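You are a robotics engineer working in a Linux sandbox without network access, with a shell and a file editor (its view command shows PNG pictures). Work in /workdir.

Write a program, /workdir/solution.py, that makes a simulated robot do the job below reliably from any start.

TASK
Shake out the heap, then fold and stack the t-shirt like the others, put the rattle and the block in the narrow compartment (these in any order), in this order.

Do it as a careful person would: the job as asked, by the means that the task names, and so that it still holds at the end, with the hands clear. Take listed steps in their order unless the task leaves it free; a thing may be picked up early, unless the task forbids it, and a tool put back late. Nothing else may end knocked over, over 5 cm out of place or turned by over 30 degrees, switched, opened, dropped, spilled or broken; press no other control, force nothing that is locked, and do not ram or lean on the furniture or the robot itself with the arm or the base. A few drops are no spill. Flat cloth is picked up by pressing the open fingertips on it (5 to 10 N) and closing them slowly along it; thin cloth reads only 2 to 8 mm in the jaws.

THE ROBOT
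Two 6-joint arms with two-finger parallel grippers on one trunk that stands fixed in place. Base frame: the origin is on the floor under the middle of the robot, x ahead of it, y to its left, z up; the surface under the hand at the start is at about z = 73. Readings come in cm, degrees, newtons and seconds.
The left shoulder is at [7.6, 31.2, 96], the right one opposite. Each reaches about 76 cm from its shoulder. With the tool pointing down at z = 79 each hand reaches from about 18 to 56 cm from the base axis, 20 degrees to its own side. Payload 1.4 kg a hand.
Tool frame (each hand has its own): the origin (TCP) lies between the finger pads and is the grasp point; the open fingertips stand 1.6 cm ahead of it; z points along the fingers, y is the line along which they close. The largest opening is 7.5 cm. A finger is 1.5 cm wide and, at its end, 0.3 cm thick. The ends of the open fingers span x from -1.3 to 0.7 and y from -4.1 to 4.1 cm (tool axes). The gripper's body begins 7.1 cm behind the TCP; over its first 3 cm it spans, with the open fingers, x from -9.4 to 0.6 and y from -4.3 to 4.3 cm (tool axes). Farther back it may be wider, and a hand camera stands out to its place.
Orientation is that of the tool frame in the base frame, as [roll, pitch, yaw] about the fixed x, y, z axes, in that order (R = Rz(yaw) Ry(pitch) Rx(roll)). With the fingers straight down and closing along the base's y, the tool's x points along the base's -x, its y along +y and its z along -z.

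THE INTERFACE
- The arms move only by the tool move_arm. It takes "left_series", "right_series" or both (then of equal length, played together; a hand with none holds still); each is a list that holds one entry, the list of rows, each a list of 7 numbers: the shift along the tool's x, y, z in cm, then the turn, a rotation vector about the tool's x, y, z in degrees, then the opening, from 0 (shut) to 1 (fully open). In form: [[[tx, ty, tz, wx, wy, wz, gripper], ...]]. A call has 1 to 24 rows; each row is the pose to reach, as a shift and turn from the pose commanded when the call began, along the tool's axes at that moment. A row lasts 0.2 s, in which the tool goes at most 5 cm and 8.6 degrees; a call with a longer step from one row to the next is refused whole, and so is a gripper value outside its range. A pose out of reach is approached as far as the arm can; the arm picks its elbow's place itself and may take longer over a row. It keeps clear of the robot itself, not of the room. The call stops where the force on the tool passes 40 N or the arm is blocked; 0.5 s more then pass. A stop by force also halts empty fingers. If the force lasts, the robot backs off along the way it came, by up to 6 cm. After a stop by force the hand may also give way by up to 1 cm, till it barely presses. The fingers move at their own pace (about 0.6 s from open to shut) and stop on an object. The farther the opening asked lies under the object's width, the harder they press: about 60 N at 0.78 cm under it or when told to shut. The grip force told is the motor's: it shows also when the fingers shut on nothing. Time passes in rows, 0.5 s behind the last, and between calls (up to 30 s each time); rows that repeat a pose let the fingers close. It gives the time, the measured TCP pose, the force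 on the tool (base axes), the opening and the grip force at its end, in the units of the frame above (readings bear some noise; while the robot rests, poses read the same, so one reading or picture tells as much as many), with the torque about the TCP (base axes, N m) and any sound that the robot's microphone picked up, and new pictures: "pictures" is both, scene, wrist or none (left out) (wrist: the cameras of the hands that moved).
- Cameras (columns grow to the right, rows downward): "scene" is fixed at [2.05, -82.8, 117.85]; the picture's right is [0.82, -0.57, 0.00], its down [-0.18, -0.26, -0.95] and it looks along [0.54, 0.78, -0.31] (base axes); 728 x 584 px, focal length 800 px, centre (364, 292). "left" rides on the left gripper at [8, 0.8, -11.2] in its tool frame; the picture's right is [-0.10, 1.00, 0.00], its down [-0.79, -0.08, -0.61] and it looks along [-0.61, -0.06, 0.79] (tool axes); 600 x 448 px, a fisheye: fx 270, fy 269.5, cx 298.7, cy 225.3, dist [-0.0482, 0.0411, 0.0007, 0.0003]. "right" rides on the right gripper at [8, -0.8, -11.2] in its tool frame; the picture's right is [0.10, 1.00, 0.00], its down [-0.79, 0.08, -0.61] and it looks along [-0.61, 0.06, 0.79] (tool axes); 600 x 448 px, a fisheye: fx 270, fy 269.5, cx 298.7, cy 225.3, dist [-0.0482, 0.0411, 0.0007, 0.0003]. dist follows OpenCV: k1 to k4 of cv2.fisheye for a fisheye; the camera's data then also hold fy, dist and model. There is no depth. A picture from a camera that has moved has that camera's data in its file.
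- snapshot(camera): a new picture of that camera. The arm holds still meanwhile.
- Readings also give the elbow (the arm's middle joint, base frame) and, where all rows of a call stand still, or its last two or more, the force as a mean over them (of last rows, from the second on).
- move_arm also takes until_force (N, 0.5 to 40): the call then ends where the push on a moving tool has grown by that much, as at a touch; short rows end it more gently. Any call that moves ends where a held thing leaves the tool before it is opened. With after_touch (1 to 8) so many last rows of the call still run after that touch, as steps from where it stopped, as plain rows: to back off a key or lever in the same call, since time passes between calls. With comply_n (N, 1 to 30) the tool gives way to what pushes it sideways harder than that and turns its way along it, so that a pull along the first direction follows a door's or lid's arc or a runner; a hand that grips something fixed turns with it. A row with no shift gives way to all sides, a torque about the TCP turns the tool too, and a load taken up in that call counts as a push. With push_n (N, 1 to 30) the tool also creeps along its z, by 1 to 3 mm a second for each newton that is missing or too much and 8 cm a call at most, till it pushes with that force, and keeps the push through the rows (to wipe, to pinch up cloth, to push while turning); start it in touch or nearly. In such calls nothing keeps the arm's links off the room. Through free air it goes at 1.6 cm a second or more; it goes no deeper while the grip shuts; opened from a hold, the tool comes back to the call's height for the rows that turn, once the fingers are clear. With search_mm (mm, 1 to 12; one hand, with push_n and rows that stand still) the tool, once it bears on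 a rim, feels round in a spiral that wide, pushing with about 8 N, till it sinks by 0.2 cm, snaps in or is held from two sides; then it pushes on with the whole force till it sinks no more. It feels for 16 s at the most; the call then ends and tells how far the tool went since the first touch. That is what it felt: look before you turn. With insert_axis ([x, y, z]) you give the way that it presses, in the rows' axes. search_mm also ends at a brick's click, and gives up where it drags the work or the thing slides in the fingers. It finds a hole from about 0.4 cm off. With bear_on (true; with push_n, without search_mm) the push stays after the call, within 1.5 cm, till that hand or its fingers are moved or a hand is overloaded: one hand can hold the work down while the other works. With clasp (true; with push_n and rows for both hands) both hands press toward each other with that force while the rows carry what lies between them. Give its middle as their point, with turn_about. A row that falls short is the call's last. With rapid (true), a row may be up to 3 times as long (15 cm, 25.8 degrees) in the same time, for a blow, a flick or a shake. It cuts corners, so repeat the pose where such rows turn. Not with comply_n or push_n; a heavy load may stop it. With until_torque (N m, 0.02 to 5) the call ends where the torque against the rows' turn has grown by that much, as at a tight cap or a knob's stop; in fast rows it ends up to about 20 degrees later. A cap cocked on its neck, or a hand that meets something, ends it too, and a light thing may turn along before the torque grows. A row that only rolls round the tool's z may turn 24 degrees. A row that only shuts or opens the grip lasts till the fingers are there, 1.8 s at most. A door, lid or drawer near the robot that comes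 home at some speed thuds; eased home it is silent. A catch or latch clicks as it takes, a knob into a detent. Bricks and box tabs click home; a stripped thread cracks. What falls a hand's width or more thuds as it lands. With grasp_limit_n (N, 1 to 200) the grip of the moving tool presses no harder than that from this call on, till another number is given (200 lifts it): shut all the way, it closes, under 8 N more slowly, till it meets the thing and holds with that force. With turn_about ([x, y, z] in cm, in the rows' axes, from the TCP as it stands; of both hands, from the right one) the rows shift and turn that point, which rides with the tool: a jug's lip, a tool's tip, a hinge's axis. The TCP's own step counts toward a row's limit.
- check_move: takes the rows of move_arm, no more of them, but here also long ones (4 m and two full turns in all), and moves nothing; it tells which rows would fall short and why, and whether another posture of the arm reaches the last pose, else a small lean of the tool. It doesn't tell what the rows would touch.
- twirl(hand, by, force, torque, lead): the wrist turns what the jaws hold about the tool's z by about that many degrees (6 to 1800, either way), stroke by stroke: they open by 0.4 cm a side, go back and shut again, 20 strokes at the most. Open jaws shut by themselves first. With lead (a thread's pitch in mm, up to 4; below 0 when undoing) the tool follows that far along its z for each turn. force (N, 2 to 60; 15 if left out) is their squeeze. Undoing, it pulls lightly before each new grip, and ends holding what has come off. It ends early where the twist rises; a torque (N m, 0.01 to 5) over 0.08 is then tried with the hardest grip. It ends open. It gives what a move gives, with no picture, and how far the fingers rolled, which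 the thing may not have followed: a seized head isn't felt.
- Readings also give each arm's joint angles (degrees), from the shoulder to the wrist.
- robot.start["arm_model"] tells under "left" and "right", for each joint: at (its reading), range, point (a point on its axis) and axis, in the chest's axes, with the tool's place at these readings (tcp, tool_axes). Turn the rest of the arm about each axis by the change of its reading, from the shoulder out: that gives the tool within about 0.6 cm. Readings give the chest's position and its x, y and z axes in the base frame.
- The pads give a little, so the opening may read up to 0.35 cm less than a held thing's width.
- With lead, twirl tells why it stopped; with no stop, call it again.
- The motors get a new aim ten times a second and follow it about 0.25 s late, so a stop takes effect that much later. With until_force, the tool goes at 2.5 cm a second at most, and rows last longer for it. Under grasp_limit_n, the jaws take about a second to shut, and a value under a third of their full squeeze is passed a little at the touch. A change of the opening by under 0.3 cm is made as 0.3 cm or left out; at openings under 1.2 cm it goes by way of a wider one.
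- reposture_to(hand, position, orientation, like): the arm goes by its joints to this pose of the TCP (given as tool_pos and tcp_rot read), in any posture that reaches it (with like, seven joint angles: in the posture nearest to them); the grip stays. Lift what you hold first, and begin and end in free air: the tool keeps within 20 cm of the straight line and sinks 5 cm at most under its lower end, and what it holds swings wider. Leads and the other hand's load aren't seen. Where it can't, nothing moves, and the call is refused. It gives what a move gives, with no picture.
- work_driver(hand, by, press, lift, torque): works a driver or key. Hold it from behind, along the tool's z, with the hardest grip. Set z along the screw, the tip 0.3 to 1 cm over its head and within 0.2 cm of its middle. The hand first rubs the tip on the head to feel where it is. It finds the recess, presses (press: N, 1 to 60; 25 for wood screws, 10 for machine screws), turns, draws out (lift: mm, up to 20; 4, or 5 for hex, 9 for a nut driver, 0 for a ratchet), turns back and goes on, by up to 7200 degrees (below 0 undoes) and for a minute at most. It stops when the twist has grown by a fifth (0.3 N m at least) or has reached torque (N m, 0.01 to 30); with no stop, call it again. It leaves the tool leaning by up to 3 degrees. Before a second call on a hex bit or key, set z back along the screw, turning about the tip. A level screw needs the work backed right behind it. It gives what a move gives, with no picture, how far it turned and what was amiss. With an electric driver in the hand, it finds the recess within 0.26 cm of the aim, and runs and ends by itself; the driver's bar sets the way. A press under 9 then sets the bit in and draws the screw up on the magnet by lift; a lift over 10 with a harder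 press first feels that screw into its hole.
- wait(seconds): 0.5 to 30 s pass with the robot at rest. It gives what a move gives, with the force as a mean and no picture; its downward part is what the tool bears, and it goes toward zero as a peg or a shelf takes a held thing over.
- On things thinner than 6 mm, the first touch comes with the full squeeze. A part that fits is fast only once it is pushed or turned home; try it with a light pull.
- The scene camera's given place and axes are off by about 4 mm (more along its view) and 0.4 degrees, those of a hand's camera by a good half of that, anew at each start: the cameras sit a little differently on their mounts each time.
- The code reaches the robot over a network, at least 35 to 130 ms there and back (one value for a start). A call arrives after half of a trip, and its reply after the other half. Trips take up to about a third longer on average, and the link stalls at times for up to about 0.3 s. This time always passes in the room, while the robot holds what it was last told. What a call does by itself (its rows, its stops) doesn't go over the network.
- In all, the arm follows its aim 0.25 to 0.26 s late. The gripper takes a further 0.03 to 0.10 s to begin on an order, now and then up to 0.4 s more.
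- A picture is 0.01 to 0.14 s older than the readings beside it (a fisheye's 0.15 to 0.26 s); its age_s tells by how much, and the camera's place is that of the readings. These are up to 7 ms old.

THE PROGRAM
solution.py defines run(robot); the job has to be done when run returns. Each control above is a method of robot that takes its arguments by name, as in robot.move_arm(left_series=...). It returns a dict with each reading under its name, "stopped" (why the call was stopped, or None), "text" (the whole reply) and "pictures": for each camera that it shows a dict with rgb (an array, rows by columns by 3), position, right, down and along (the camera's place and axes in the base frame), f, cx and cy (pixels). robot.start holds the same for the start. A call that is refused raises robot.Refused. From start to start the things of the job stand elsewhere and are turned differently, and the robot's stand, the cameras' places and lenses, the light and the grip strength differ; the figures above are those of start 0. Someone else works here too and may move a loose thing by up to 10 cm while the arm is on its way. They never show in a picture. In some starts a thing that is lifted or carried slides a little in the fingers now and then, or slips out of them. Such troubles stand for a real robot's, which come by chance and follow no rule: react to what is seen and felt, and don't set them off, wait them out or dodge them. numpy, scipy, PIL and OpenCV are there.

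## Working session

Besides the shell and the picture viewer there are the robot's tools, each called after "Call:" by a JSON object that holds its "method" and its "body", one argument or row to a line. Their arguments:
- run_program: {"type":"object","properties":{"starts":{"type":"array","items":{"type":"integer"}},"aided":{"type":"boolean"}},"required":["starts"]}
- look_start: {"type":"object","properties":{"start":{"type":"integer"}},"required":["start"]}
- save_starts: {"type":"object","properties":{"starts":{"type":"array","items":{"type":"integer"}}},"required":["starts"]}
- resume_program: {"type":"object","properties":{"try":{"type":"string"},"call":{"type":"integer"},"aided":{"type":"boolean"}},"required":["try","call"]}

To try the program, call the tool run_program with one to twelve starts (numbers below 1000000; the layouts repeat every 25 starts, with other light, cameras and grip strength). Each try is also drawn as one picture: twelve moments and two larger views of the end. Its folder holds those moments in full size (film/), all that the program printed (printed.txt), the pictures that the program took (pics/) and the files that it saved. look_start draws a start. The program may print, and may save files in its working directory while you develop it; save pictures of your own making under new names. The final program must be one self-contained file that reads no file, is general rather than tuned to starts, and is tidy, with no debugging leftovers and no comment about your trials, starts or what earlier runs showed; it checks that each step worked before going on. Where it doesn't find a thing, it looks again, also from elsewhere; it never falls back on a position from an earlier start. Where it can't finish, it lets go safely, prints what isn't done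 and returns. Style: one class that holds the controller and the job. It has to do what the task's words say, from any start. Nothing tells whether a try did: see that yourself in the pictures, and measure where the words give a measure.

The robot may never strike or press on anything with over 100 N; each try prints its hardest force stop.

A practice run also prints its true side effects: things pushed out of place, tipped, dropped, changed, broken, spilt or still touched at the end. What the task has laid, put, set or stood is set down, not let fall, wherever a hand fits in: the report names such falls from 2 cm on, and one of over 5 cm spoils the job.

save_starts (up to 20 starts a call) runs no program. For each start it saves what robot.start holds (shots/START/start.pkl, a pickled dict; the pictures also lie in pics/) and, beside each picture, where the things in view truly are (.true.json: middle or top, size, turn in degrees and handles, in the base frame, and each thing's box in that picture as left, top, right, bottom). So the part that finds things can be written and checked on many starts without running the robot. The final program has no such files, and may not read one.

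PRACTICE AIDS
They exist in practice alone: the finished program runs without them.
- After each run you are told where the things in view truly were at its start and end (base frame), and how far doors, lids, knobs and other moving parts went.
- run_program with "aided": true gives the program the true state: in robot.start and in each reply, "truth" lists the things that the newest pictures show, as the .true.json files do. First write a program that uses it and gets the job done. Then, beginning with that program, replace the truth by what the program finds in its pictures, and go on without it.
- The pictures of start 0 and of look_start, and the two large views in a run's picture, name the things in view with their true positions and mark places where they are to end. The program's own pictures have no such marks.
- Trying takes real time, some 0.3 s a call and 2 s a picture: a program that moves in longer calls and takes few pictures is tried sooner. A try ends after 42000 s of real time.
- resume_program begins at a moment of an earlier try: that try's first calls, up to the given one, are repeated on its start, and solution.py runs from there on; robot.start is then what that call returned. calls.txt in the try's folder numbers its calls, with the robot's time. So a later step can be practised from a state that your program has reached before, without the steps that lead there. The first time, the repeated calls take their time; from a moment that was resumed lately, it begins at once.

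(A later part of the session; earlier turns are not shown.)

```bash
cd /workdir/dev; cat base.py
```

```text
import time, pickle, os, builtins, traceback
def print(*a, **k):
    if os.environ.get("DRY"): return builtins.print(*a, **k)
    with open("dbg.txt", "a") as f: builtins.print(*a, file=f, **k)
START = int(os.environ.get("DRY") or (os.getcwd().split("start") + ["0"])[1].split("_")[0].split("/")[0])
import cv2
import numpy as np
from scipy.spatial.transform import Rotation as Rot
np.set_printoptions(suppress=True, precision=1, linewidth=200, legacy="1.25")

HANDS = ("left", "right")
SIDE = {"left": 1.0, "right": -1.0}
OTHER = {"left": "right", "right": "left"}
DOWN = np.diag([-1.0, 1.0, -1.0])
Z = np.array([0, 0, 1.0])
TABLE = 73.0
def rz(a): return Rot.from_euler("z", a, degrees=True).as_matrix()
def ry(a): return Rot.from_euler("y", a, degrees=True).as_matrix()
def rx(a): return Rot.from_euler("x", a, degrees=True).as_matrix()
def about(axis, a): return Rot.from_rotvec(unit(axis) * a, degrees=True).as_matrix()
def tool(yaw=0.0, lean=0.0, spin=0.0): return rz(yaw) @ ry(-lean) @ rz(spin) @ DOWN
def ang(v): return np.degrees(np.arctan2(v[1], v[0]))
def unit(v): return np.array(v) / np.linalg.norm(v)
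def flat(v): return np.array([v[0], v[1], 0.0])
def at(v, z): return np.array([v[0], v[1], z], float)
def way(a): return rz(a)[:, 0]
def wrap(a): return (a + 180) % 360 - 180

Q_LO = np.array([-145.0, -85, 5, -85, -84, -115]); Q_HI = np.array([145.0, 115, 170, 85, 84, 115])
WRIST = np.array([-4.4, 0, -16.63])
def root(h): return np.array([6.0, 30.0 * SIDE[h], 96.0])
def heading(h, p): return ang(np.asarray(p) - root(h))
def fk(h, q):
    A = rz(q[0]); p = root(h) + A @ [2.0, 0, 0]
    A = A @ ry(q[1]); p = p + A @ [0, 0, 26.4]
    A = A @ ry(q[2] - 90); p = p + A @ [24.5, 0, 6.0]
    A = A @ ry(q[3] - 90); p = p + A @ [0, 0, -7.4]
    R = A @ rx(q[4]) @ rz(q[5]) @ DOWN
    return p - R @ WRIST, R
def ik(h, p, R):
    """Vectorised over R (n,3,3): joint angles and whether they are allowed."""
    w = p + R @ WRIST - root(h)
    yaw = np.arctan2(w[:, 1], w[:, 0]); c, s = np.cos(yaw)[:, None], np.sin(yaw)[:, None]
    M = R @ DOWN; out, side, up = c * M[:, 0] + s * M[:, 1], c * M[:, 1] - s * M[:, 0], M[:, 2]
    pitch = np.arctan2(out[:, 2], up[:, 2]); roll = np.arcsin(np.clip(-side[:, 2], -1, 1)); spin = np.arctan2(side[:, 0], side[:, 1])
    r = np.hypot(w[:, 0], w[:, 1]) - 2 + 7.4 * np.sin(pitch); z = w[:, 2] + 7.4 * np.cos(pitch)
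    a, b = 26.4, np.hypot(24.5, 6.0)
    c = (r * r + z * z - a * a - b * b) / (2 * a * b); bend = np.arccos(np.clip(c, -1, 1))
    q2 = np.arctan2(r, z) - np.arctan2(b * np.sin(bend), a + b * np.cos(bend)); q3 = bend + np.arctan2(6.0, 24.5)
    q = np.degrees(np.stack([yaw, q2, q3, pitch - q2 - q3 + np.pi, roll, spin], 1)); q[:, 3] = wrap(q[:, 3])
    return q, (np.abs(c) < 0.975) & np.all((q >= Q_LO) & (q <= Q_HI), 1) & (np.hypot(w[:, 0], w[:, 1]) > 11)
BALLS = np.array([[-8.4, 2.5, -7.3, 1.3], [-8.4, -2.5, -7.3, 1.3], [-4.4, 3.2, -9, 2.2], [-4.4, -3.2, -9, 2.2], [-4.4, 0, -12.5, 3.2], [-4.4, 0, -17, 3.5], [8.5, 0, -11.8, 1.5]])
def balls(h, p, R, q):
    yaw, q2, pitch = np.radians(q[:, 0]), np.radians(q[:, 1]), np.radians(q[:, 1] + q[:, 2] + q[:, 3] - 180)
    out = np.stack([np.cos(yaw), np.sin(yaw), 0 * yaw], 1); sp, cp = np.sin(pitch)[:, None], np.cos(pitch)[:, None]
    wrist = p + R @ WRIST; joint = wrist + 7.4 * (sp * out + cp * Z); motor = wrist + 5.3 * (cp * out - sp * Z)
    elbow = root(h) + out * (2 + 26.4 * np.sin(q2)[:, None]) + 26.4 * np.cos(q2)[:, None] * Z
    C = np.concatenate([(np.atleast_2d(p)[:, :, None] + R @ BALLS[:, :3].T).transpose(0, 2, 1), np.stack([motor, joint, (2 * joint + elbow) / 3, (joint + 2 * elbow) / 3, elbow], 1)], 1)
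    return C, np.r_[BALLS[:, 3], 3.7, 4.5, 5, 5, 5]
TRIES = np.array([[s, r, -l] for l in range(-30, 121, 5) for r in range(-45, 46, 15) for s in range(-90, 91, 10)], float)
TRIES = Rot.from_euler("zxy", TRIES, degrees=True).as_matrix()

class Base:
    def __init__(self, robot):
        self.robot = robot
        self.now = robot.start
        self.cmd = {h: self.pose(h) for h in HANDS}
        self.grip = {h: self.now[h + "_grip_width"] / 7.5 if self.now[h + "_grip_force"] < 5 else 0.0 for h in HANDS}
        self.grip = {h: min(1.0, g) for h, g in self.grip.items()}
        self.log = []; self.t0 = time.time()
        self.wall = (np.array([1.0, 0, 0]), 200.0)
        self.rec("start", self.now)

    def rec(self, tag, r):
        self.log.append(dict(tag=tag, r=r, cmd=dict(self.cmd), t=time.time() - self.t0))
        print(len(self.log) - 1, tag, "wall %.1f" % (time.time() - self.t0), "clock", r.get("clock"), "stop", r.get("stopped"))

    def save(self): pickle.dump(self.log, open("log.pkl", "wb"))

    def pose(self, h):
        return (np.array(self.now[h + "_tool_pos"], float), Rot.from_euler("xyz", self.now[h + "_tcp_rot"], degrees=True).as_matrix())

    def room(self, h, p, R):
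        q, ok = ik(h, p, R); C, r = balls(h, p, R, q)
        beam = np.linalg.norm(np.maximum(np.abs(C - [4, 0, 83]) - [12, 43, 3], 0), axis=2)
        gap = np.minimum(np.minimum(self.wall[1] - 1.5 - C @ self.wall[0], beam - 2), C[..., 2] - TABLE - .5) - r
        return q, np.where(ok, gap.min(1), -99)

    def play(self, paths, tag="move", **kw):
        n = len(next(iter(paths.values())))
        pics = kw.pop("pictures", None)
        for a in range(0, n, 24):
            args = dict(kw)
            for h, path in paths.items():
                p0, R0 = self.cmd[h]
                args[h + "_series"] = [[[*map(float, R0.T @ (p - p0)), *map(float, Rot.from_matrix(R0.T @ R).as_rotvec(degrees=True)), float(g)] for p, R, g in path[a:a + 24]]]
            if pics and a + 24 >= n: args["pictures"] = pics
            self.now = self.robot.move_arm(**args)
            for h, path in paths.items():
                p, R, g = path[a:a + 24][-1]
                self.cmd[h] = (p, R); self.grip[h] = g
                if self.now["stopped"] or any("out of reach" in k for k in self.now): self.cmd[h] = self.pose(h)
            known = ("_tool_pos", "_tcp_rot", "force", "torque", "_grip_width", "joint angles", "_elbow", "chest", "joints allow", "stopped", "text", "clock", "truth", "pictures", "stops so far")
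            self.rec(tag, self.now)
            for k, v in self.now.items():
                if not any(x in k for x in known): print("   !!", k, v)
            for h in paths:
                p, R = self.pose(h)
                print("   ", h, p, "err", p - self.cmd[h][0], Rot.from_matrix(R @ self.cmd[h][1].T).as_rotvec(degrees=True), "F", self.now[h + "_force"], "w", self.now[h + "_grip_width"], self.now[h + "_grip_force"], ik(h, p, R[None])[0][0].round())
            if self.now["stopped"] or self.short(): break
        return self.now

    def short(self): return any("out of reach" in k for k in self.now)

    def joints(self, h):
        p, R = self.cmd[h]
        return np.clip(ik(h, p, R[None])[0][0], Q_LO, Q_HI)

    def postures(self, h, way):
        """Joint angles along (position, wanted orientation) points: near what is wanted, smooth and clear of the room."""
        last, total, trail = self.joints(h)[None], np.zeros(1), []
        for i, (p, R) in enumerate(way):
            A = rz(heading(h, p)); Rs = A @ TRIES @ (A.T @ R)
            q, gap = self.room(h, p, Rs)
            off = 3 - np.einsum("nij,ij->n", Rs, R)
            cost = off + np.minimum(gap, 0) ** 2 * 100
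            if i == len(way) - 1: cost += 20 * off + 20 * (off > 1e-6)
            best = np.argsort(cost)[:250]
            if gap[best[0]] < -.5: print("   IK/room", h, p, gap[best[0]])
            q = q[best]; moves = total[None] + 4 * (np.radians(q[:, None] - last[None]) ** 2).sum(2)
            trail.append((q, moves.argmin(1))); last, total = q, moves.min(1) + cost[best]
        k, out = total.argmin(), []
        for q, before in reversed(trail): out.append(q[k]); k = before[k]
        return out[::-1]

    def drive(self, Q, grip=None, step=4.5, hold=0, turn=8.0, **kw):
        paths = {h: [] for h in Q}; Q = {h: [self.joints(h)] + list(Q[h]) for h in Q}
        G = {h: self.grip[h] if grip is None else grip[h] if isinstance(grip, dict) else grip for h in Q}
        m = len(next(iter(Q.values())))
        ts = np.linspace(0, m - 1, (m - 1) * 12 + 1)
        def poses(h, ts): return [fk(h, [np.interp(t, range(m), c) for c in np.array(Q[h]).T]) for t in ts]
        need = 1e-6
        for h in Q:
            P = poses(h, ts); P[0] = self.cmd[h]
            need = np.maximum(need, [max(np.linalg.norm(a[0] - b[0]) / step, np.degrees(Rot.from_matrix(a[1] @ b[1].T).magnitude()) / turn) for a, b in zip(P, P[1:])])
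        s = np.r_[0, np.cumsum(need)]; ts = np.interp(np.linspace(0, s[-1], int(np.ceil(s[-1])) + 1)[1:], s, ts)
        for h in Q:
            paths[h] = [(p, R, G[h]) for p, R in poses(h, ts)]; paths[h] += paths[h][-1:] * hold
        self.play(paths, **kw)
        if self.short() and turn > 3:
            k = sum(np.abs(np.array(Q[h]) - self.joints(h)).sum(1) for h in Q).argmin()
            return self.drive({h: Q[h][min(k + 1, m - 1):] for h in Q}, grip, step * .6, hold, turn * .6, **kw)
        return self.now

    def trace(self, ways, tag="trace", **kw):
        """ways: list of {hand: (p, R wanted)}; straight lines between."""
        dense = {h: [] for h in ways[0]}; last = {h: self.cmd[h] for h in dense}
        for way in ways:
            n = max(int(np.ceil(max(np.linalg.norm(way[h][0] - last[h][0]) / 7, np.degrees(Rot.from_matrix(way[h][1] @ last[h][1].T).magnitude()) / 25, .1))) for h in way)
            for h, (p, R) in way.items():
                p0, R0 = last[h]; w = Rot.from_matrix(R @ R0.T).as_rotvec()
                dense[h] += [(p0 + (p - p0) * t, Rot.from_rotvec(w * t).as_matrix() @ R0) for t in np.arange(1, n + 1) / n]; last[h] = (np.array(p), R)
        return self.drive({h: self.postures(h, dense[h]) for h in dense}, tag=tag, **kw)

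    def swing(self, goals, tag="swing", **kw):
        return self.drive({h: self.postures(h, [goals[h]]) for h in goals}, tag=tag, **kw)

    def shift(self, D, step=4.0, hold=0, grip=None, tag="shift", **kw):
        n = max(1, *[int(np.ceil(np.linalg.norm(d) / step)) for d in D.values()])
        return self.play({h: [(self.cmd[h][0] + d * min(k / n, 1), self.cmd[h][1], self.grip[h] if grip is None else grip) for k in range(1, n + hold + 1)] for h, d in D.items()}, tag=tag, **kw)

    def jaws(self, hands, g, **kw): return self.shift({h: 0 * Z for h in hands}, grip=g, tag="jaws", **kw)

    def snap(self, cam, tag="snap"):
        r = self.robot.snapshot(camera=cam); self.rec(tag, r); return r

    def thing(self, name, key=lambda t: 0):
        for e in reversed(self.log):
            T = [t for t in (e["r"].get("truth") or []) if name in t["name"]]
            if T: return max(T, key=key)
    def shirt(self): return self.thing("green")
    def show(self):
        s = self.shirt(); print("    shirt", s["own_corners"], "neck", s["neck"], "open", s["lies_open"], "top", s["top_z"], s["corners"])

    def stance(self, h, p, across, lean=10, slack=25, low=-30, high=42, sides=(90, -90)):
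        """Orientation with level jaws closing along the azimuth `across` that reaches p."""
        G = np.array([(across + s + d, l, abs(d)) for s in sides for d in range(-slack, slack + 1, 5) for l in range(low, high + 1, 2)], float)
        Rs = Rot.from_euler("yz", np.c_[-G[:, 1], G[:, 0]], degrees=True).as_matrix() @ DOWN
        p = at(p, TABLE + .2) - Rs @ [-0.3, 0, 1.6]
        (q, a), (_, b) = self.room(h, p, Rs), self.room(h, p + 6 * Z, Rs)
        gap = np.where(ik(h, p - 2 * Z, Rs)[1], np.minimum(a, b), -99)
        cost = np.abs(G[:, 1] - lean) + 3 * G[:, 2] + .1 * np.abs(q[:, 5]) - 100 * np.minimum(gap, 0)
        k = cost.argmin()
        if gap[k] < 0: print("   IK/room stance", h, p[k], gap[k])
        return Rs[k]

    def pinch(self, P, R, G, pictures=None, force=8.0, up=6):
        """P: where the fingertips meet the table."""
        T = {h: at(P[h], TABLE + .2) - R[h] @ [-0.3, 0, 1.6] for h in P}
        self.swing({h: (T[h] + up * Z, R[h]) if h in P else self.park(h) for h in HANDS}, grip=G, tag="above")
        deep = {h: min(2.2, force / 12 * (np.linalg.norm(flat(T[h] - root(h))) / 33) ** 1.6) for h in P}
        R = {h: self.cmd[h][1] for h in P}
        self.play({h: [(T[h] + z * Z, R[h], self.grip[h]) for z in (up / 2, 1.5, .8, .4, 0, -.4, -deep[h] * .7, -deep[h])] for h in P}, pictures=pictures, tag="down")
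        self.jaws(P, 0, pictures=pictures)

    def shake(self, hands, d, n=2):
        self.play({h: [(self.cmd[h][0] + d * k, self.cmd[h][1], 0) for k in [1, -1] * n + [0]] for h in hands}, rapid=True, tag="shake")

    def pair(self, c, z, w, phi, R):
        return {h: (at(c, z) + rz(phi) @ [0, SIDE[h] * w / 2, 0], R[h]) for h in HANDS}

    def park(self, h): return root(h) + rz(SIDE[h] * 25) @ [22, 0, 8], tool(SIDE[h] * 25, 20)

    def gap(self): return np.linalg.norm(self.pose("left")[0] - self.pose("right")[0])

    def eye(self, h, eye, target):
        for dz in range(0, -24, -2):
            e = eye + dz * Z; d = np.array(target) - e
            R = tool(ang(d), np.degrees(np.arctan2(np.hypot(d[0], d[1]), -d[2]))) @ ry(8); p = e - R @ [8, 0, -11.2]
            if self.room(h, p, R[None])[1][0] > 0: break
        return p, R

    def view(self, c, hands=HANDS, pictures="wrist", y=27, x=26):
        self.swing({h: self.eye(h, np.array([x, SIDE[h] * y + c[1], 118.0]), at(c, TABLE)) for h in hands}, grip=1.0, hold=1, pictures=pictures, tag="view"); self.show()

def run(robot):
    b = Base(robot)
    try: job(b)
    except Exception: print(traceback.format_exc()); builtins.print("EXC", traceback.format_exc()[-200:])
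    finally: b.save()
```

```bash
cd /workdir/dev; cat e6.py; echo ------; cat e5.py
```

```text
DRY = os.environ.get("DRY")
def look(b, c, h="right"):
    b.swing({h: b.eye(h, at(flat(c) - unit(flat(c - root(h))) * 12, 116), at(c, TABLE)), OTHER[h]: b.park(OTHER[h])}, grip=1.0, hold=1, pictures="both", tag="view"); b.show()

def open_by_cuffs(b, y0, x0):
    s = b.shirt(); c = flat(s["centre"]); a = ang(np.array(s["neck"]) - c) + 23
    s3 = c + rz(a) @ [-7.2, 6.8, 75]; s2 = c + rz(a) @ [4.0, -9.3, 75]
    b.pinch(dict(left=s3, right=s2), dict(left=b.stance("left", s3, a + 130, 0), right=tool(a + 85, 30)), dict(left=.45, right=.6), force=5, up=7)
    R = dict(left=tool(10, 10), right=tool(50, 10)); H = dict(left=tool(-20, 55, 30), right=tool(5, 55, 45))
    P = lambda x, z, w, R=R: b.pair([x0 + x, y0], z, w, 0, R)
    b.trace([P(-3, 95, 26), P(-8, 110, 38, H), P(-8, 110, 45.5, H)]); print("gap", b.gap())
    w = b.gap()
    b.shake(HANDS, way(0) * 4)
    b.trace([P(-14, 104, w)], hold=2)
    b.trace([P(-9, 93, w), P(7, 78, w), P(14, 75.6, w)], step=3.5)
    b.jaws(HANDS, .5)
    b.trace([P(14, 78, w + 5), P(12, 86, w + 6)])
    look(b, at([x0, y0], 73))

def open_by_hem(b, y0, x0):
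    C = np.array(b.shirt()["own_corners"]); L, R_ = (C[0], C[1]) if C[0][1] > C[1][1] else (C[1], C[0])
    if DRY: L, R_ = at([x0 - 13, y0 + 14.5], 73), at([x0 - 13, y0 - 14.5], 73)
    e = unit(flat(L - R_)); n = np.array([e[1], -e[0], 0])
    P = dict(left=at(L - e * .8 + n * .8, 75), right=at(R_ + e * .8 + n * .8, 75))
    R = {h: b.stance(h, P[h], ang(n) - SIDE[h] * 135, 25, sides=(0,), slack=40) for h in HANDS}
    b.pinch(P, R, .5, pictures="wrist")
    P = lambda x, z, w, R=R: b.pair([x0 + x, y0], z, w, 0, R)
    H = {h: tool(-SIDE[h] * 70, 75) for h in HANDS}; E = {h: tool(-SIDE[h] * 45, 35) for h in HANDS}
    b.trace([P(-7, 92, 25), P(-10, 115, 25, H)])
    b.shake(HANDS, way(0) * 4)
    b.trace([P(-20, 113, 26.5, H)], hold=3, pictures="scene"); print("gap", b.gap())
    w = min(26.5, b.gap() + .3)
    b.trace([P(-16, 103, w, H), P(6, 81, w, E), P(16, 75.2, w, E)], step=3.5)
    b.jaws(HANDS, .35)
    b.trace([P(19, 75.4, w + 6, E), P(16, 84, w + 8, E)], step=2.5)
    look(b, at([x0, y0], 73))

def tip(R): return R @ [-0.3, 0, 1.6]

def fold(b, h, m, u, d, height, tilt, g=.5):
    """m: the cloth point under the inner fingertip; it travels d along u."""
    p0 = at(m - u * g * 3.75, 75)
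    R = b.stance(h, p0, ang(u), slack=40)
    b.pinch({h: p0}, {h: R}, g, pictures="wrist")
    p0 = at(p0, 73.5); p1 = at(m + u * d, 74.6); Rt = lambda t: about(np.cross(Z, u), tilt * t / np.pi) @ R
    b.trace([{h: (p0 + (p1 - p0) * (1 - np.cos(t)) / 2 + height * np.sin(t) * Z - tip(Rt(t)), Rt(t))} for t in np.linspace(0, np.pi, 9)[1:]], step=2.5, pictures="wrist")
    b.jaws([h], .35)
    p, R = b.cmd[h]
    b.trace([{h: (p + u * 5, R)}, {h: (p + u * 6 + 9 * Z, R)}], step=2.5, pictures="wrist"); b.show()

def side_fold(b, h, k, F):
    o, a, e = F; s = SIDE[h]
    def now():
        C = np.array(b.shirt()["own_corners"])
        if DRY: return o + e * s * 14.5, o + e * s * 21.7 + a * 30
        return (C[0], C[3]) if h == "left" else (C[1], C[2])
    tilt = (0, 25)[k % 2]
    m = flat(now()[0]) - e * s * 2.3 + a * 3
    fold(b, h, m, -s * e, 2 * (s * (m - o) @ e - 8.4), 3, tilt)
    m = flat(now()[1]) - e * s * 3.8 - a * 2.2; t = o + a * 27.5 + e * s * .4
    fold(b, h, m, unit(t - m), np.linalg.norm(t - m), 7, tilt, .55)
    look(b, o + a * 19, h)

def half_fold(b, k, F):
    o, a, e = F
    M = {h: o + a * 2.5 + e * SIDE[h] * 6.2 for h in HANDS}; g = .65
    R = {h: b.stance(h, at(M[h], 75), ang(-a) - SIDE[h] * 50, 40, sides=(0,), slack=40) for h in HANDS}
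    P = {h: at(M[h] + R[h][:, 1] * SIDE[h] * g * 3.75, 75) for h in HANDS}
    b.pinch(P, R, g, pictures="wrist")
    R1 = {h: tool(ang(-a) - SIDE[h] * 95, 40) for h in HANDS}
    height = (14, 8)[k // 2 % 2]; ways = []
    for t in np.linspace(0, np.pi, 9)[1:]:
        f = (1 - np.cos(t)) / 2; ways.append({})
        for h in HANDS:
            Rt = Rot.from_rotvec(Rot.from_matrix(R1[h] @ R[h].T).as_rotvec() * f).as_matrix() @ R[h]
            p0, p1 = at(M[h], 73.5), at(M[h] + a * 30, 74.8)
            ways[-1][h] = (p0 + (p1 - p0) * f + height * np.sin(t) * Z - tip(Rt), Rt)
    b.trace(ways, step=3, pictures="both")
    b.jaws(HANDS, .4)
    b.trace([{h: (b.cmd[h][0] + a * 5 + Z * z + SIDE[h] * e * z, b.cmd[h][1]) for h in HANDS} for z in (.5, 10)], step=2.5)
    look(b, o + a * 28)

def carry(b, k, F):
    o, a, e = F; h = "right"; s = b.shirt(); C = np.array(s["corners"]); wide = k // 4 % 2
    m = C[np.argsort(C @ a)[:2]].mean(0); m = flat(m - e * ((m - s["centre"]) @ e))
    if DRY: m = o + a * 19
    R = tool(ang(-e), -40 if wide else 0); hold = np.array([-4.6, 0, -3.2]) if wide else np.array([-.6, 0, .6])
    G = lambda p, R: {h: (p - R @ hold, R)}
    p = m + a * 1.5
    b.pinch({h: at(p + R @ ([-.3, 0, 1.6] - hold), 75)}, {h: R}, 1.0, pictures="both", up=8, force=5)
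    b.trace([G(at(p + a * 4, 85), R), G(at(p + a * 10, 98), R)], step=3, hold=2, pictures="both"); b.show()
    b.swing(dict(left=b.eye("left", np.array([22, 22, 100.0]), at(p + a * 10, 90))), pictures="wrist", tag="hang")
    pile = b.thing("compartment"); f = way(pile["yaw"] + 90); c = flat(pile["top"]) - 17.8 * f
    R = tool(ang(f) - 90, -40 if wide else 0); T = lambda t: about(np.cross(f, Z), t) @ R
    b.trace([G(at(c + f * 11, 99), T(10))], step=3, hold=3, pictures="scene"); b.show()
    b.trace([G(at(c + f * 9, 94), T(15)), G(at(c - f * 1, 86), T(45)), G(at(c - f * 5, 81.5), T(65)), G(at(c - f * 8, 80.7), T(70))], step=2.5, pictures="both"); b.show()
    b.jaws([h], .4)
    p, R = b.cmd[h]
    b.trace([{h: (p - f * 6 + Z, R)}, {h: (p - f * 6 + 11 * Z, R)}], step=3)
    b.swing({h: b.eye(h, at(c - f * 14, 108), at(c, 78))}, grip=1.0, hold=1, pictures="both", tag="view"); b.show(); print(c, f, b.thing("folded", lambda t: t["centre"][2]))

def job(b):
    k = START // 25
    y0, x0 = -6, 47; b.wall = (way(0), 77)
    open_by_cuffs(b, y0, x0)
    open_by_hem(b, y0, x0)
    s = b.shirt(); C = np.array(s["own_corners"]); o = flat(C[:2].mean(0)); a = unit(flat(s["neck"]) - o); o = flat(s["neck"]) - 37.6 * a
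    if DRY: o, a = flat([x0 + 18, y0]), way(180)
    F = (o, a, np.cross(a, Z))
    side_fold(b, "right", k, F); side_fold(b, "left", k, F)
    half_fold(b, k, F)
    carry(b, k, F)
------

def open_by_cuffs(b, y0, x0):
    s = b.shirt(); c = flat(s["centre"]); a = ang(np.array(s["neck"]) - c) + 23
    s3 = c + rz(a) @ [-7.2, 6.8, 75]; s2 = c + rz(a) @ [4.0, -9.3, 75]
    b.pinch(dict(left=s3, right=s2), dict(left=b.stance("left", s3, a + 130, 0), right=tool(a + 85, 30)), dict(left=.45, right=.6), force=5, up=7)
    R = dict(left=tool(10, 10), right=tool(60, 10)); H = dict(left=tool(-20, 65, 30), right=tool(5, 65, 55))
    P = lambda x, z, w, R=R: b.pair([x0 + x, y0], z, w, 0, R)
    b.trace([P(0, 95, 26), P(0, 110, 38, H)])
    for w in (42, 44, 46):
        b.trace([P(0, 110, w, H)]); print("gap", w, b.gap())
        if b.gap() < w - 1.2: break
    w = b.gap()
    b.shake(HANDS, way(0) * 4)
    b.trace([P(17, 104, w)], hold=2)
    b.trace([P(12, 93, w), P(-4, 78, w), P(-13, 75.6, w)], step=3)
    b.jaws(HANDS, .5)
    b.trace([P(-13, 78, w + 5), P(-13, 86, w + 6)])
    b.view([x0, y0])

def open_by_hem(b, y0, x0):
    C = np.array(b.shirt()["own_corners"]); L, R_ = (C[0], C[1]) if C[0][1] > C[1][1] else (C[1], C[0])
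    if os.environ.get("DRY"): L, R_ = at([x0 + 13, y0 + 14.5], 73), at([x0 + 13, y0 - 14.5], 73)
    e = unit(flat(L - R_)); n = np.array([e[1], -e[0], 0])
    P = dict(left=at(L - e * 1.0 - n * 1.3, 75), right=at(R_ + e * 1.0 - n * 1.3, 75))
    R = {h: b.stance(h, P[h], ang(e)) for h in HANDS}
    b.pinch(P, R, .5, pictures="wrist")
    P = lambda x, z, w, R=R: b.pair([x0 + x, y0], z, w, 0, R)
    H = {h: tool(-SIDE[h] * 20, 75, SIDE[h] * 20) for h in HANDS}
    b.trace([P(3, 92, 26), P(-8, 115, 26, H)])
    b.shake(HANDS, way(0) * 4)
    b.trace([P(-22, 113, 27, H)], hold=3, pictures="scene"); print("gap", b.gap())
    w = min(27, b.gap() + .3)
    b.trace([P(-18, 103, w), P(4, 81, w), P(13, 75.6, w)], step=3)
    b.jaws(HANDS, .4)
    b.trace([P(13, 78, w + 3), P(10, 86, w + 6)])
    b.view([x0 - 5, y0], pictures="both")

def fold(b, h, p0, p1, across, height, tilt, g=.5, z1=76.2):
    p0, p1 = at(p0, 75), at(p1, z1); u = unit(flat(p1 - p0))
    R = b.stance(h, p0, across)
    b.pinch({h: p0}, {h: R}, g, pictures="wrist")
    p0 = at(b.cmd[h][0], 75.3)
    b.trace([{h: (p0 + (p1 - p0) * (1 - np.cos(t)) / 2 + height * np.sin(t) * Z, about(np.cross(Z, u), tilt * t / np.pi) @ R)} for t in np.linspace(0, np.pi, 9)[1:]], step=2.5)
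    b.snap(OTHER[h], "held")
    b.jaws([h], .3)
    p, R = b.cmd[h]
    b.trace([{h: (p - R[:, 2] * 4, R)}, {h: (p - R[:, 2] * 4 + 7 * Z, R)}], step=3, pictures="wrist"); b.show()

def side_fold(b, h, k, F):
    o, a, e = F; s = SIDE[h]
    def now():
        C = np.array(b.shirt()["own_corners"])
        if os.environ.get("DRY"): return o + e * s * 14.5, o + e * s * 21.7 + a * 30
        return (C[0], C[3]) if h == "left" else (C[1], C[2])
    tilt = (45, 20)[k // 2 % 2]
    def hem(): fold(b, h, now()[0] - e * s * .8 + a * 3, o + a * 3 + e * s * 2.2, ang(e), 4.5, tilt)
    def cuff(): fold(b, h, now()[1] - e * s * 2.2 - a * 2.8, o + a * 27 - e * s * 2.6, ang(e), 8.5, tilt)
    for f in ((hem, cuff), (cuff, hem))[k % 2]: f()
    b.view(o + a * 19, [h], pictures="both")

def half_fold(b, k, F):
    o, a, e = F; kind = k // 4 % 3
    if kind == 0: P = dict(right=o + a * 2); G = .95; d = a * 32
    if kind == 1: P = {h: o + a * 2 + e * SIDE[h] * 7.3 for h in HANDS}; G = .6; d = a * 32
    if kind == 2: P = {h: o + a * 34 + e * SIDE[h] * 8 for h in HANDS}; G = .6; d = -a * 32
    P = {h: at(p, 75) for h, p in P.items()}
    R = {h: b.stance(h, P[h], ang(e)) for h in P}
    b.pinch(P, R, G, pictures="wrist")
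    p0 = {h: at(b.cmd[h][0], 75.3) for h in P}; u = unit(d)
    R1 = {h: tool(ang(-a), 40 if kind < 2 else 0) for h in P}
    b.trace([{h: (p0[h] + d * (1 - np.cos(t)) / 2 + (11 * np.sin(t) + .5 * t) * Z, R[h] if t < 1 else R1[h]) for h in P} for t in np.linspace(0, np.pi, 9)[1:]], step=3, pictures="both")
    b.jaws(P, .4)
    b.trace([{h: (b.cmd[h][0] + u * 2 + Z * z + (len(P) - 1) * SIDE[h] * e * z, b.cmd[h][1]) for h in P} for z in (3, 12)])
    b.view(o + a * 19, P, pictures="both")
    return kind

def carry(b, k, F, kind):
    o, a, e = F; h = "right"; s = b.shirt(); C = np.array(s["corners"])
    out = a if kind == 2 else -a
    m = C[np.argsort(C @ out)[2:]].mean(0)
    if os.environ.get("DRY"): m = o + a * 19
    p = at(m - out * 1.3, 75); R = b.stance(h, p, ang(a), 6)
    b.pinch({h: p}, {h: R}, .9, pictures="wrist", up=8)
    b.trace([{h: (at(p - out * 4, 87), R)}, {h: (at(p - out * 9, 101), R)}], step=3, hold=2, pictures="both"); b.show()
    b.snap("left", "hang")
    pile = b.thing("compartment"); f = way(pile["yaw"] + 90); c = flat(pile["top"]) - 17.8 * f
    R = tool(ang(f) + 90, 6); T = lambda t: about(np.cross(f, Z), t) @ R
    b.trace([{h: (at(c + f * 11, 101), T(10))}], step=3, hold=3, pictures="scene"); b.show()
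    b.trace([{h: (at(c + f * 9, 95), T(15))}, {h: (at(c - f * 2, 85), T(45))}, {h: (at(c - f * 9.3, 80.5), T(70))}], step=2.5, pictures="both"); b.show()
    b.jaws([h], .35)
    p, R = b.cmd[h]
    b.trace([{h: (p - R[:, 2] * 5, R)}, {h: (p - R[:, 2] * 5 + 10 * Z, R)}], step=3)
    b.swing({h: b.eye(h, at(c - f * 14, 108), at(c, 78))}, grip=1.0, hold=1, pictures="both"); b.show(); print(c, f, b.thing("folded", lambda t: t["centre"][2]))

def job(b):
    k = START // 25
    y0, x0 = -6, 47; b.wall = (way(0), 71)
    b.swing(dict(right=b.eye("right", np.array([30, -35, 112.0]), [45, -45, 73])), pictures="wrist")
    open_by_cuffs(b, y0, x0)
    open_by_hem(b, y0, x0)
    s = b.shirt(); C = np.array(s["own_corners"]); o = flat(C[:2].mean(0)); a = unit(flat(s["neck"]) - o)
    if os.environ.get("DRY"): o, a = flat([x0 + 14, y0]), way(180)
    F = (o, a, np.cross(a, Z))
    side_fold(b, "left", k, F); side_fold(b, "right", k, F)
    carry(b, k, F, half_fold(b, k, F))
```

```bash
cd /workdir/dev; cat cam.py tops.py pick.py lay.py data.py dry.py; ls ../runs/010_start47 ../runs/010_start47/film
```

```text
import numpy as np, cv2
def camR(P): return np.array([P['right'],P['down'],P['along']],float).T
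def project(P,X,R=None,t=None):
    R=camR(P) if R is None else R; t=P['position'] if t is None else t
    v=(np.asarray(X,float)-t)@R
    if 'dist' in P:
        r=np.hypot(v[...,0],v[...,1])+1e-9; th=np.arctan2(r,v[...,2]); k=P['dist']; t2=th*th
        d=th*(1+t2*(k[0]+t2*(k[1]+t2*(k[2]+t2*k[3]))))/r
        return np.stack([P['cx']+P['f']*d*v[...,0],P['cy']+P['fy']*d*v[...,1]],-1)
    z=np.maximum(v[...,2],1e-3)
    return np.stack([P['cx']+P['f']*v[...,0]/z,P['cy']+P['f']*v[...,1]/z],-1)
def rays(P,uv,R=None):
    R=camR(P) if R is None else R; uv=np.asarray(uv,float)
    x=(uv[...,0]-P['cx'])/P['f']; y=(uv[...,1]-P['cy'])/P.get('fy',P['f'])
    if 'dist' in P:
        d=np.hypot(x,y)+1e-9; th=np.linspace(0,1.7,400);k=P['dist'];t2=th*th
        th=np.interp(d,th*(1+t2*(k[0]+t2*(k[1]+t2*(k[2]+t2*k[3])))),th)
        v=np.stack([x/d*np.sin(th),y/d*np.sin(th),np.cos(th)],-1)
    else:
        v=np.stack([x,y,np.ones_like(x)],-1); v/=np.linalg.norm(v,axis=-1,keepdims=True)
    return v@R.T
def top(P,z=73.3,x=(10,80),y=(-60,60),s=8,R=None,t=None):
    X,Y=np.meshgrid(np.arange(x[1],x[0],-1/s),np.arange(y[1],y[0],-1/s),indexing='ij')
    uv=project(P,np.stack([X,Y,np.full_like(X,z)],-1),R,t).astype(np.float32)
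    return cv2.remap(P['rgb'],uv[...,0],uv[...,1],cv2.INTER_CUBIC)
"""tops.py RUN [view numbers] [cols] : rectified views of each 'view' call, one column per start"""
import sys,glob,pickle,cv2,numpy as np
sys.path.insert(0,'/workdir/dev')
from cam import *
runs=sorted(glob.glob(f'/workdir/runs/{sys.argv[1]}*'),key=lambda r:int(r.split('start')[-1].split('_')[0]))
cols=[];N=int(sys.argv[3]) if len(sys.argv)>3 else min(8,len(runs));half=float(sys.argv[4]) if len(sys.argv)>4 else 26
W=min(480,1920//N);S=W/2/half
for run in runs:
    L=pickle.load(open(run+'/log.pkl','rb'));col=[]
    for i,e in enumerate(L):
        if e['tag']=='view':
            t=[t for t in e['r']['truth'] if 'green' in t['name']];c=t[0]['centre'] if t else [45,0,73]
            P=min([P for k,P in e['r']['pictures'].items() if k!='scene'],key=lambda P:np.linalg.norm(project(P,c)-[300,90]))
            im=top(P,z=c[2]+.3,x=(c[0]-half,c[0]+half),y=(c[1]-half,c[1]+half),s=S)[:W,:W].astype(float);im=np.clip(im*140/np.median(im),0,255).astype(np.uint8)
            cv2.putText(im,run.split('start')[-1]+':%d'%i,(2,14),0,.5,(255,0,0),1);col.append(im)
    cols.append(col)
sel=eval(sys.argv[2]) if len(sys.argv)>2 else range(max(map(len,cols)))
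cols=[np.vstack([c[i] if i<len(c) else 0*c[0] for i in sel]) for c in cols]
while len(cols)%N: cols.append(0*cols[0])
cv2.imwrite('/tmp/v.png',np.vstack([np.hstack(cols[i:i+N]) for i in range(0,len(cols),N)])[...,::-1])
"""pick.py RUN cols start:idx:cam ..."""
import sys,glob,cv2,numpy as np,pickle
cols=int(sys.argv[2]);W=min(728,1920//cols);H=int(W*.77);ims=[];C={}
for a in sys.argv[3:]:
    s,i,c=a.split(':')[:3]
    if s not in C: C={s:pickle.load(open(glob.glob(f'/workdir/runs/{sys.argv[1]}_start{s}')[0]+'/log.pkl','rb'))}
    try: im=C[s][int(i)]['r']['pictures'][dict(l='left',r='right',s='scene')[c]]['rgb']
    except Exception: im=np.zeros((10,10,3),np.uint8)
    if c!='s' and a.count(':')==2: im=im[:310,100:500] if len(im)>10 else im
    im=cv2.resize(im,(W,H),interpolation=cv2.INTER_AREA if im.shape[1]>W else cv2.INTER_CUBIC);cv2.putText(im,a,(4,16),0,.55,(255,0,0),2);ims.append(im)
while len(ims)%cols: ims.append(0*ims[0])
cv2.imwrite('/tmp/v.png',np.vstack([np.hstack(ims[i:i+cols]) for i in range(0,len(ims),cols)])[...,::-1])
import sys,pickle,cv2,json,numpy as np
sys.path.insert(0,'/workdir/dev')
from cam import *
def truth(s):
    T={}
    for c in ('scene','left','right'):
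        for t in json.load(open(f'/workdir/shots/{s}/pics/000_{c}.true.json'))['things']: T[t['name']]=t
    return T
if __name__=='__main__':
    ims=[];S=2.6;x=(-20,100);y=(-85,65)
    for s in range(25):
        st=pickle.load(open(f'/workdir/shots/{s}/start.pkl','rb'));T=truth(s)
        a=top(st['pictures']['right'],x=x,y=y,s=S);b=top(st['pictures']['left'],x=x,y=y,s=S)
        im=a.copy();k=int((y[1]-22)*S);im[:,:k]=b[:,:k]
        px=lambda p:(int((y[1]-p[1])*S),int((x[1]-p[0])*S))
        for sy in (30,-30): cv2.circle(im,px((6,sy)),int(62*S),(255,255,0),1);cv2.circle(im,px((6,sy)),3,(255,255,0),-1)
        cv2.putText(im,str(s),(4,20),0,.7,(255,0,0),2);ims.append(im)
        g=[t for n,t in T.items() if 'green' in n][0];c=np.array(g['centre']);v=np.array(g['neck'])-c
        if s==0: print(T)
        print(s,'heap',c[:2],'a %.0f'%(np.degrees(np.arctan2(v[1],v[0]))+23),[(n[:14],t.get('centre',t.get('middle',t.get('top')))[:2],t.get('turn')) for n,t in T.items() if 'green' not in n and 'compart' not in n and 'shirt' not in n])
    cv2.imwrite('/tmp/v.png',np.vstack([np.hstack(ims[i:i+5]) for i in range(0,25,5)])[...,::-1])
import sys,glob,pickle,json,numpy as np,cv2,os
from cam import *
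from lay import truth
def shots(rng=range(28)):
    for s in rng:
        st=pickle.load(open(f'/workdir/shots/{s}/start.pkl','rb'));T=[]
        for c in ('scene','left','right'): T+=json.load(open(f'/workdir/shots/{s}/pics/000_{c}.true.json'))['things']
        yield f's{s}',st,T
def logs(pre,tags=None):
    for run in sorted(glob.glob(f'/workdir/runs/{pre}*')):
        if not os.path.exists(run+'/log.pkl'): continue
        for i,e in enumerate(pickle.load(open(run+'/log.pkl','rb'))):
            if e['r'].get('pictures') and (tags is None or e['tag'] in tags): yield f"{run.split('/')[-1].replace('_start','.')}:{i}",e['r'],e['r'].get('truth') or []
def find(T,n):
    T=[t for t in T if n in t['name']]
    return max(T,key=lambda t:t.get('centre',[0,0,0])[2]) if T else None
"""Kinematic stand-in for the robot: checks rows and reach only."""
import sys, pickle, json, runpy, copy, os
import numpy as np
os.environ['DRY']=os.environ.get('DRY',sys.argv[1])
from base import *
class Fake:
    class Refused(Exception): pass
    def __init__(s, st):
        s.start = st; s.cur = dict(st); s.cur.pop("arm_model", 0); s.t = 0
        s.p = {h: (np.array(st[h + "_tool_pos"]), Rot.from_euler("xyz", st[h + "_tcp_rot"], degrees=True).as_matrix()) for h in HANDS}
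    def move_arm(s, **kw):
        k = 3 if kw.get("rapid") else 1
        for h in HANDS:
            if h + "_series" in kw:
                rows = np.array(kw[h + "_series"][0]); p0, R0 = s.p[h]; assert len(rows) <= 24
                for r in rows:
                    p, R = p0 + R0 @ r[:3], R0 @ Rot.from_rotvec(r[3:6], degrees=True).as_matrix()
                    assert np.linalg.norm(p - s.p[h][0]) <= 5 * k and np.degrees(Rot.from_matrix(R @ s.p[h][1].T).magnitude()) <= 8.6 * k, "step"
                    s.p[h] = (p, R)
                s.cur[h + "_tool_pos"] = list(p); s.cur[h + "_tcp_rot"] = list(Rot.from_matrix(R).as_euler("xyz", degrees=True))
                s.cur[h + "_grip_width"] = max(.4, 7.5 * r[6])
        s.t += .2 * len(rows) + .6; s.cur["clock"] = round(s.t, 1)
        return dict(s.cur)
    def snapshot(s, **k): return dict(s.cur)
    wait = snapshot
if len(sys.argv) > 2:
    import glob
    L = pickle.load(open(glob.glob(f"/workdir/runs/{sys.argv[1]}*")[0] + "/log.pkl", "rb")); st = dict(L[int(sys.argv[2])]["r"])
else:
    st = pickle.load(open(f"/workdir/shots/{int(sys.argv[1])%25}/start.pkl", "rb"))
    st["truth"] = sum((json.load(open(f"/workdir/shots/{int(sys.argv[1])%25}/pics/000_{c}.true.json"))["things"] for c in ("scene", "left", "right")), [])
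    if not any("folded" in t["name"] for t in st["truth"]): st["truth"].append(dict(name="folded", centre=[43, -48, 76], yaw=-90))
os.chdir("/tmp")
runpy.run_path("/workdir/solution.py")["run"](Fake(st))
../runs/010_start47:
calls.txt
dbg.txt
film
film.png
log.pkl
pics
printed.txt
solution.py

../runs/010_start47/film:
00_0s.png
01_18s.png
02_30s.png
03_44s.png
04_55s.png
05_73s.png
06_84s.png
07_98s.png
08_109s.png
09_124s.png
10_135s.png
11_144s.png
```

View /workdir/start0/pics/000_scene.png

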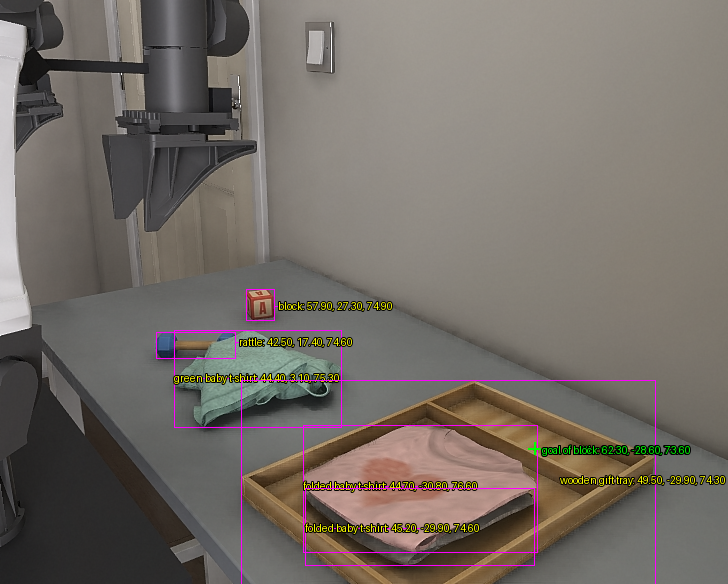

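```bash
cd /workdir/dev; python lay.py | cut -c1-1800 | head -40
```

```text
{'green baby t-shirt': {'name': 'green baby t-shirt', 'centre': [44.4, 3.1, 75.3], 'corners': [[33.9, -3.5, 74.4], [49.0, -7.3, 75.3], [54.8, 1.3, 73.3], [41.5, 14.9, 73.5]], 'top_z': 79.0, 'own_corners': [[35.4, 2.1, 73.2], [41.7, -4.5, 74.5], [49.0, -6.2, 74.1], [41.9, 13.6, 73.1]], 'lies_open': 0.24, 'neck': [54.7, -1.3, 74.5], 'box': [318, 171, 435, 274]}, 'rattle': {'name': 'rattle', 'centre': [42.5, 17.4, 74.6], 'size': [11.4, 3.8, 3.3], 'yaw': -37.0, 'tilt': 0, 'foot_top_z': [73.0, 76.3], 'box': [423, 209, 471, 255]}, 'narrow compartment': {'name': 'narrow compartment', 'top': [62.3, -28.6, 73.6], 'size': [23.4, 7.7], 'yaw': -84.0}, 'block': {'name': 'block', 'centre': [57.9, 27.3, 74.9], 'size': [3.8, 3.8, 3.8], 'yaw': 166.0, 'tilt': 0, 'foot_top_z': [73.0, 76.8], 'box': [443, 275, 465, 301]}, 'folded baby t-shirt': {'name': 'folded baby t-shirt', 'centre': [45.2, -29.9, 74.6], 'size': [18.0, 19.9, 2.0], 'yaw': -86.0, 'tilt': 0, 'foot_top_z': [73.3, 75.8], 'box': [153, 162, 246, 251]}, 'wooden gift tray': {'name': 'wooden gift tray', 'centre': [49.5, -29.9, 74.3], 'size': [25.0, 34.5, 2.6], 'yaw': -84.0, 'tilt': 0, 'foot_top_z': [73.0, 75.6], 'box': [123, 140, 270, 301]}}
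0 heap [44.4  3.1] a -0 [('rattle', [42.5, 17.4], None), ('block', [57.9, 27.3], None), ('wooden gift tr', [49.5, -29.9], None)]
1 heap [53.4 -0.4] a 15 [('rattle', [51.9, 24.1], None), ('block', [43.0, 34.8], None), ('wooden gift tr', [55.4, -34.1], None)]
2 heap [ 39.7 -12.9] a -12 [('rattle', [43.2, 22.1], None), ('block', [32.3, 22.9], None), ('wooden gift tr', [37.5, -53.3], None)]
3 heap [ 30.7 -10.5] a -6 [('rattle', [40.9, 24.5], None), ('block', [29.3, 21.2], None), ('wooden gift tr', [42.2, -44.8], None), ('light switch r', [68.6, 32.0], None)]
4 heap [ 35.3 -29.7] a -24 [('rattle', [70.5, -25.7], None), ('block', [71.0, 4.5], None), ('wooden gift tr', [18.1, -55.6], None)]
5 heap [ 48.  -10.4] a 9 [('rattle', [55.7, 19.2], None), ('block', [40.2, 23.2], None)]
6 heap [ 41.  -31.5] a -45 [('rattle', [58.0, 2.8], None), ('block', [43.2, -11.3], None), ('wooden gift tr', [16.5, -51.3], None)]
7 heap [41.3 -3.2] a -0 [('rattle', [31.7, 32.6], None), ('block', [43.2, 16.3], None), ('wooden gift tr', [48.9, -35.0], None)]
8 heap [ 33.4 -42.1] a -19 [('rattle', [57.6, -0.3], None), ('block', [55.5, -15.6], None), ('wooden gift tr', [15.8, -60.2], None)]
9 heap [49.6 -5.7] a -54 [('rattle', [67.6, 14.9], None), ('block', [51.2, 21.8], None), ('wooden gift tr', [21.5, -37.5], None)]
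10 heap [ 42.3 -37.8] a -42 [('rattle', [62.8, -11.0], None), ('block', [44.6, -7.8], None), ('wooden gift tr', [21.9, -63.3], None)]
11 heap [39.4 13.1] a 20 [('rattle', [31.0, 39.5], None), ('block', [54.8, 29.7], None), ('wooden gift tr', [45.5, -27.2], None)]
12 heap [47.9 -0.1] a 7 [('rattle', [51.4, 37.2], None), ('block', [38.1, 42.5], None), ('wooden gift tr', [53.1, -33.7], None)]
13 heap [ 39.8 -33.7] a -24 [('rattle', [62.1, -0.6], None), ('block', [46.8, -15.6], None), ('wooden gift tr', [26.2, -51.0], None)]
14 heap [35.7 -5. ] a 14 [('rattle', [34.6, 18.8], None), ('block', [28.6, 33.3], None), ('wooden gift tr', [45.1, -44.0], None), ('light switch r', [68.6, 42.0], None)]
15 heap [ 34.4 -34.5] a -17 [('rattle', [63.1, -6.3], None), ('block', [51.4, 4.5], None), ('wooden gift tr', [9.4, -66.7], None)]
16 heap [ 44.7 -28.9] a 12 [('rattle', [40.7, -4.9], None), ('block', [51.2, 15.9], None)]
17 heap [48.4  0.1] a -7 [('rattle', [36.8, 30.0], None), ('block', [41.2, 45.6], None), ('wooden gift tr', [53.6, -38.2], None)]
18 heap [47.2 10. ] a -13 [('rattle', [49.8, 37.0], None), ('block', [31.7, 39.4], None), ('wooden gift tr', [58.2, -20.5], None)]
19 heap [ 36.6 -39.6] a -42 [('rattle', [66.1, -15.3], None), ('block', [41.0, -12.0], None), ('wooden gift tr', [10.2, -67.8], None)]
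20 heap [ 42.9 -33.2] a -42 [('rattle', [58.5, -16.2], None), ('block', [53.3, 7.6], None), ('wooden gift tr', [17.5, -56.9], None)]
21 heap [ 34.6 -14.1] a -13 [('rattle', [48.5, 19.7], None), ('block', [58.2, 29.9], None), ('wooden gift tr', [37.5, -53.3], None)]
22 heap [47.1 -4.9] a -7 [('rattle', [40.8, 39.3], None), ('block', [38.9, 22.0], None)]
23 heap [47.5 10.5] a 24 [('rattle', [48.3, 32.0], None), ('block', [33.2, 46.7], None), ('wooden gift tr', [52.8, -29.8], None)]
24 heap [36.6 13.3] a -2 [('rattle', [57.3, 55.4], None), ('block', [26.6, 52.6], None), ('wooden gift tr', [41.0, -21.3], None)]
```

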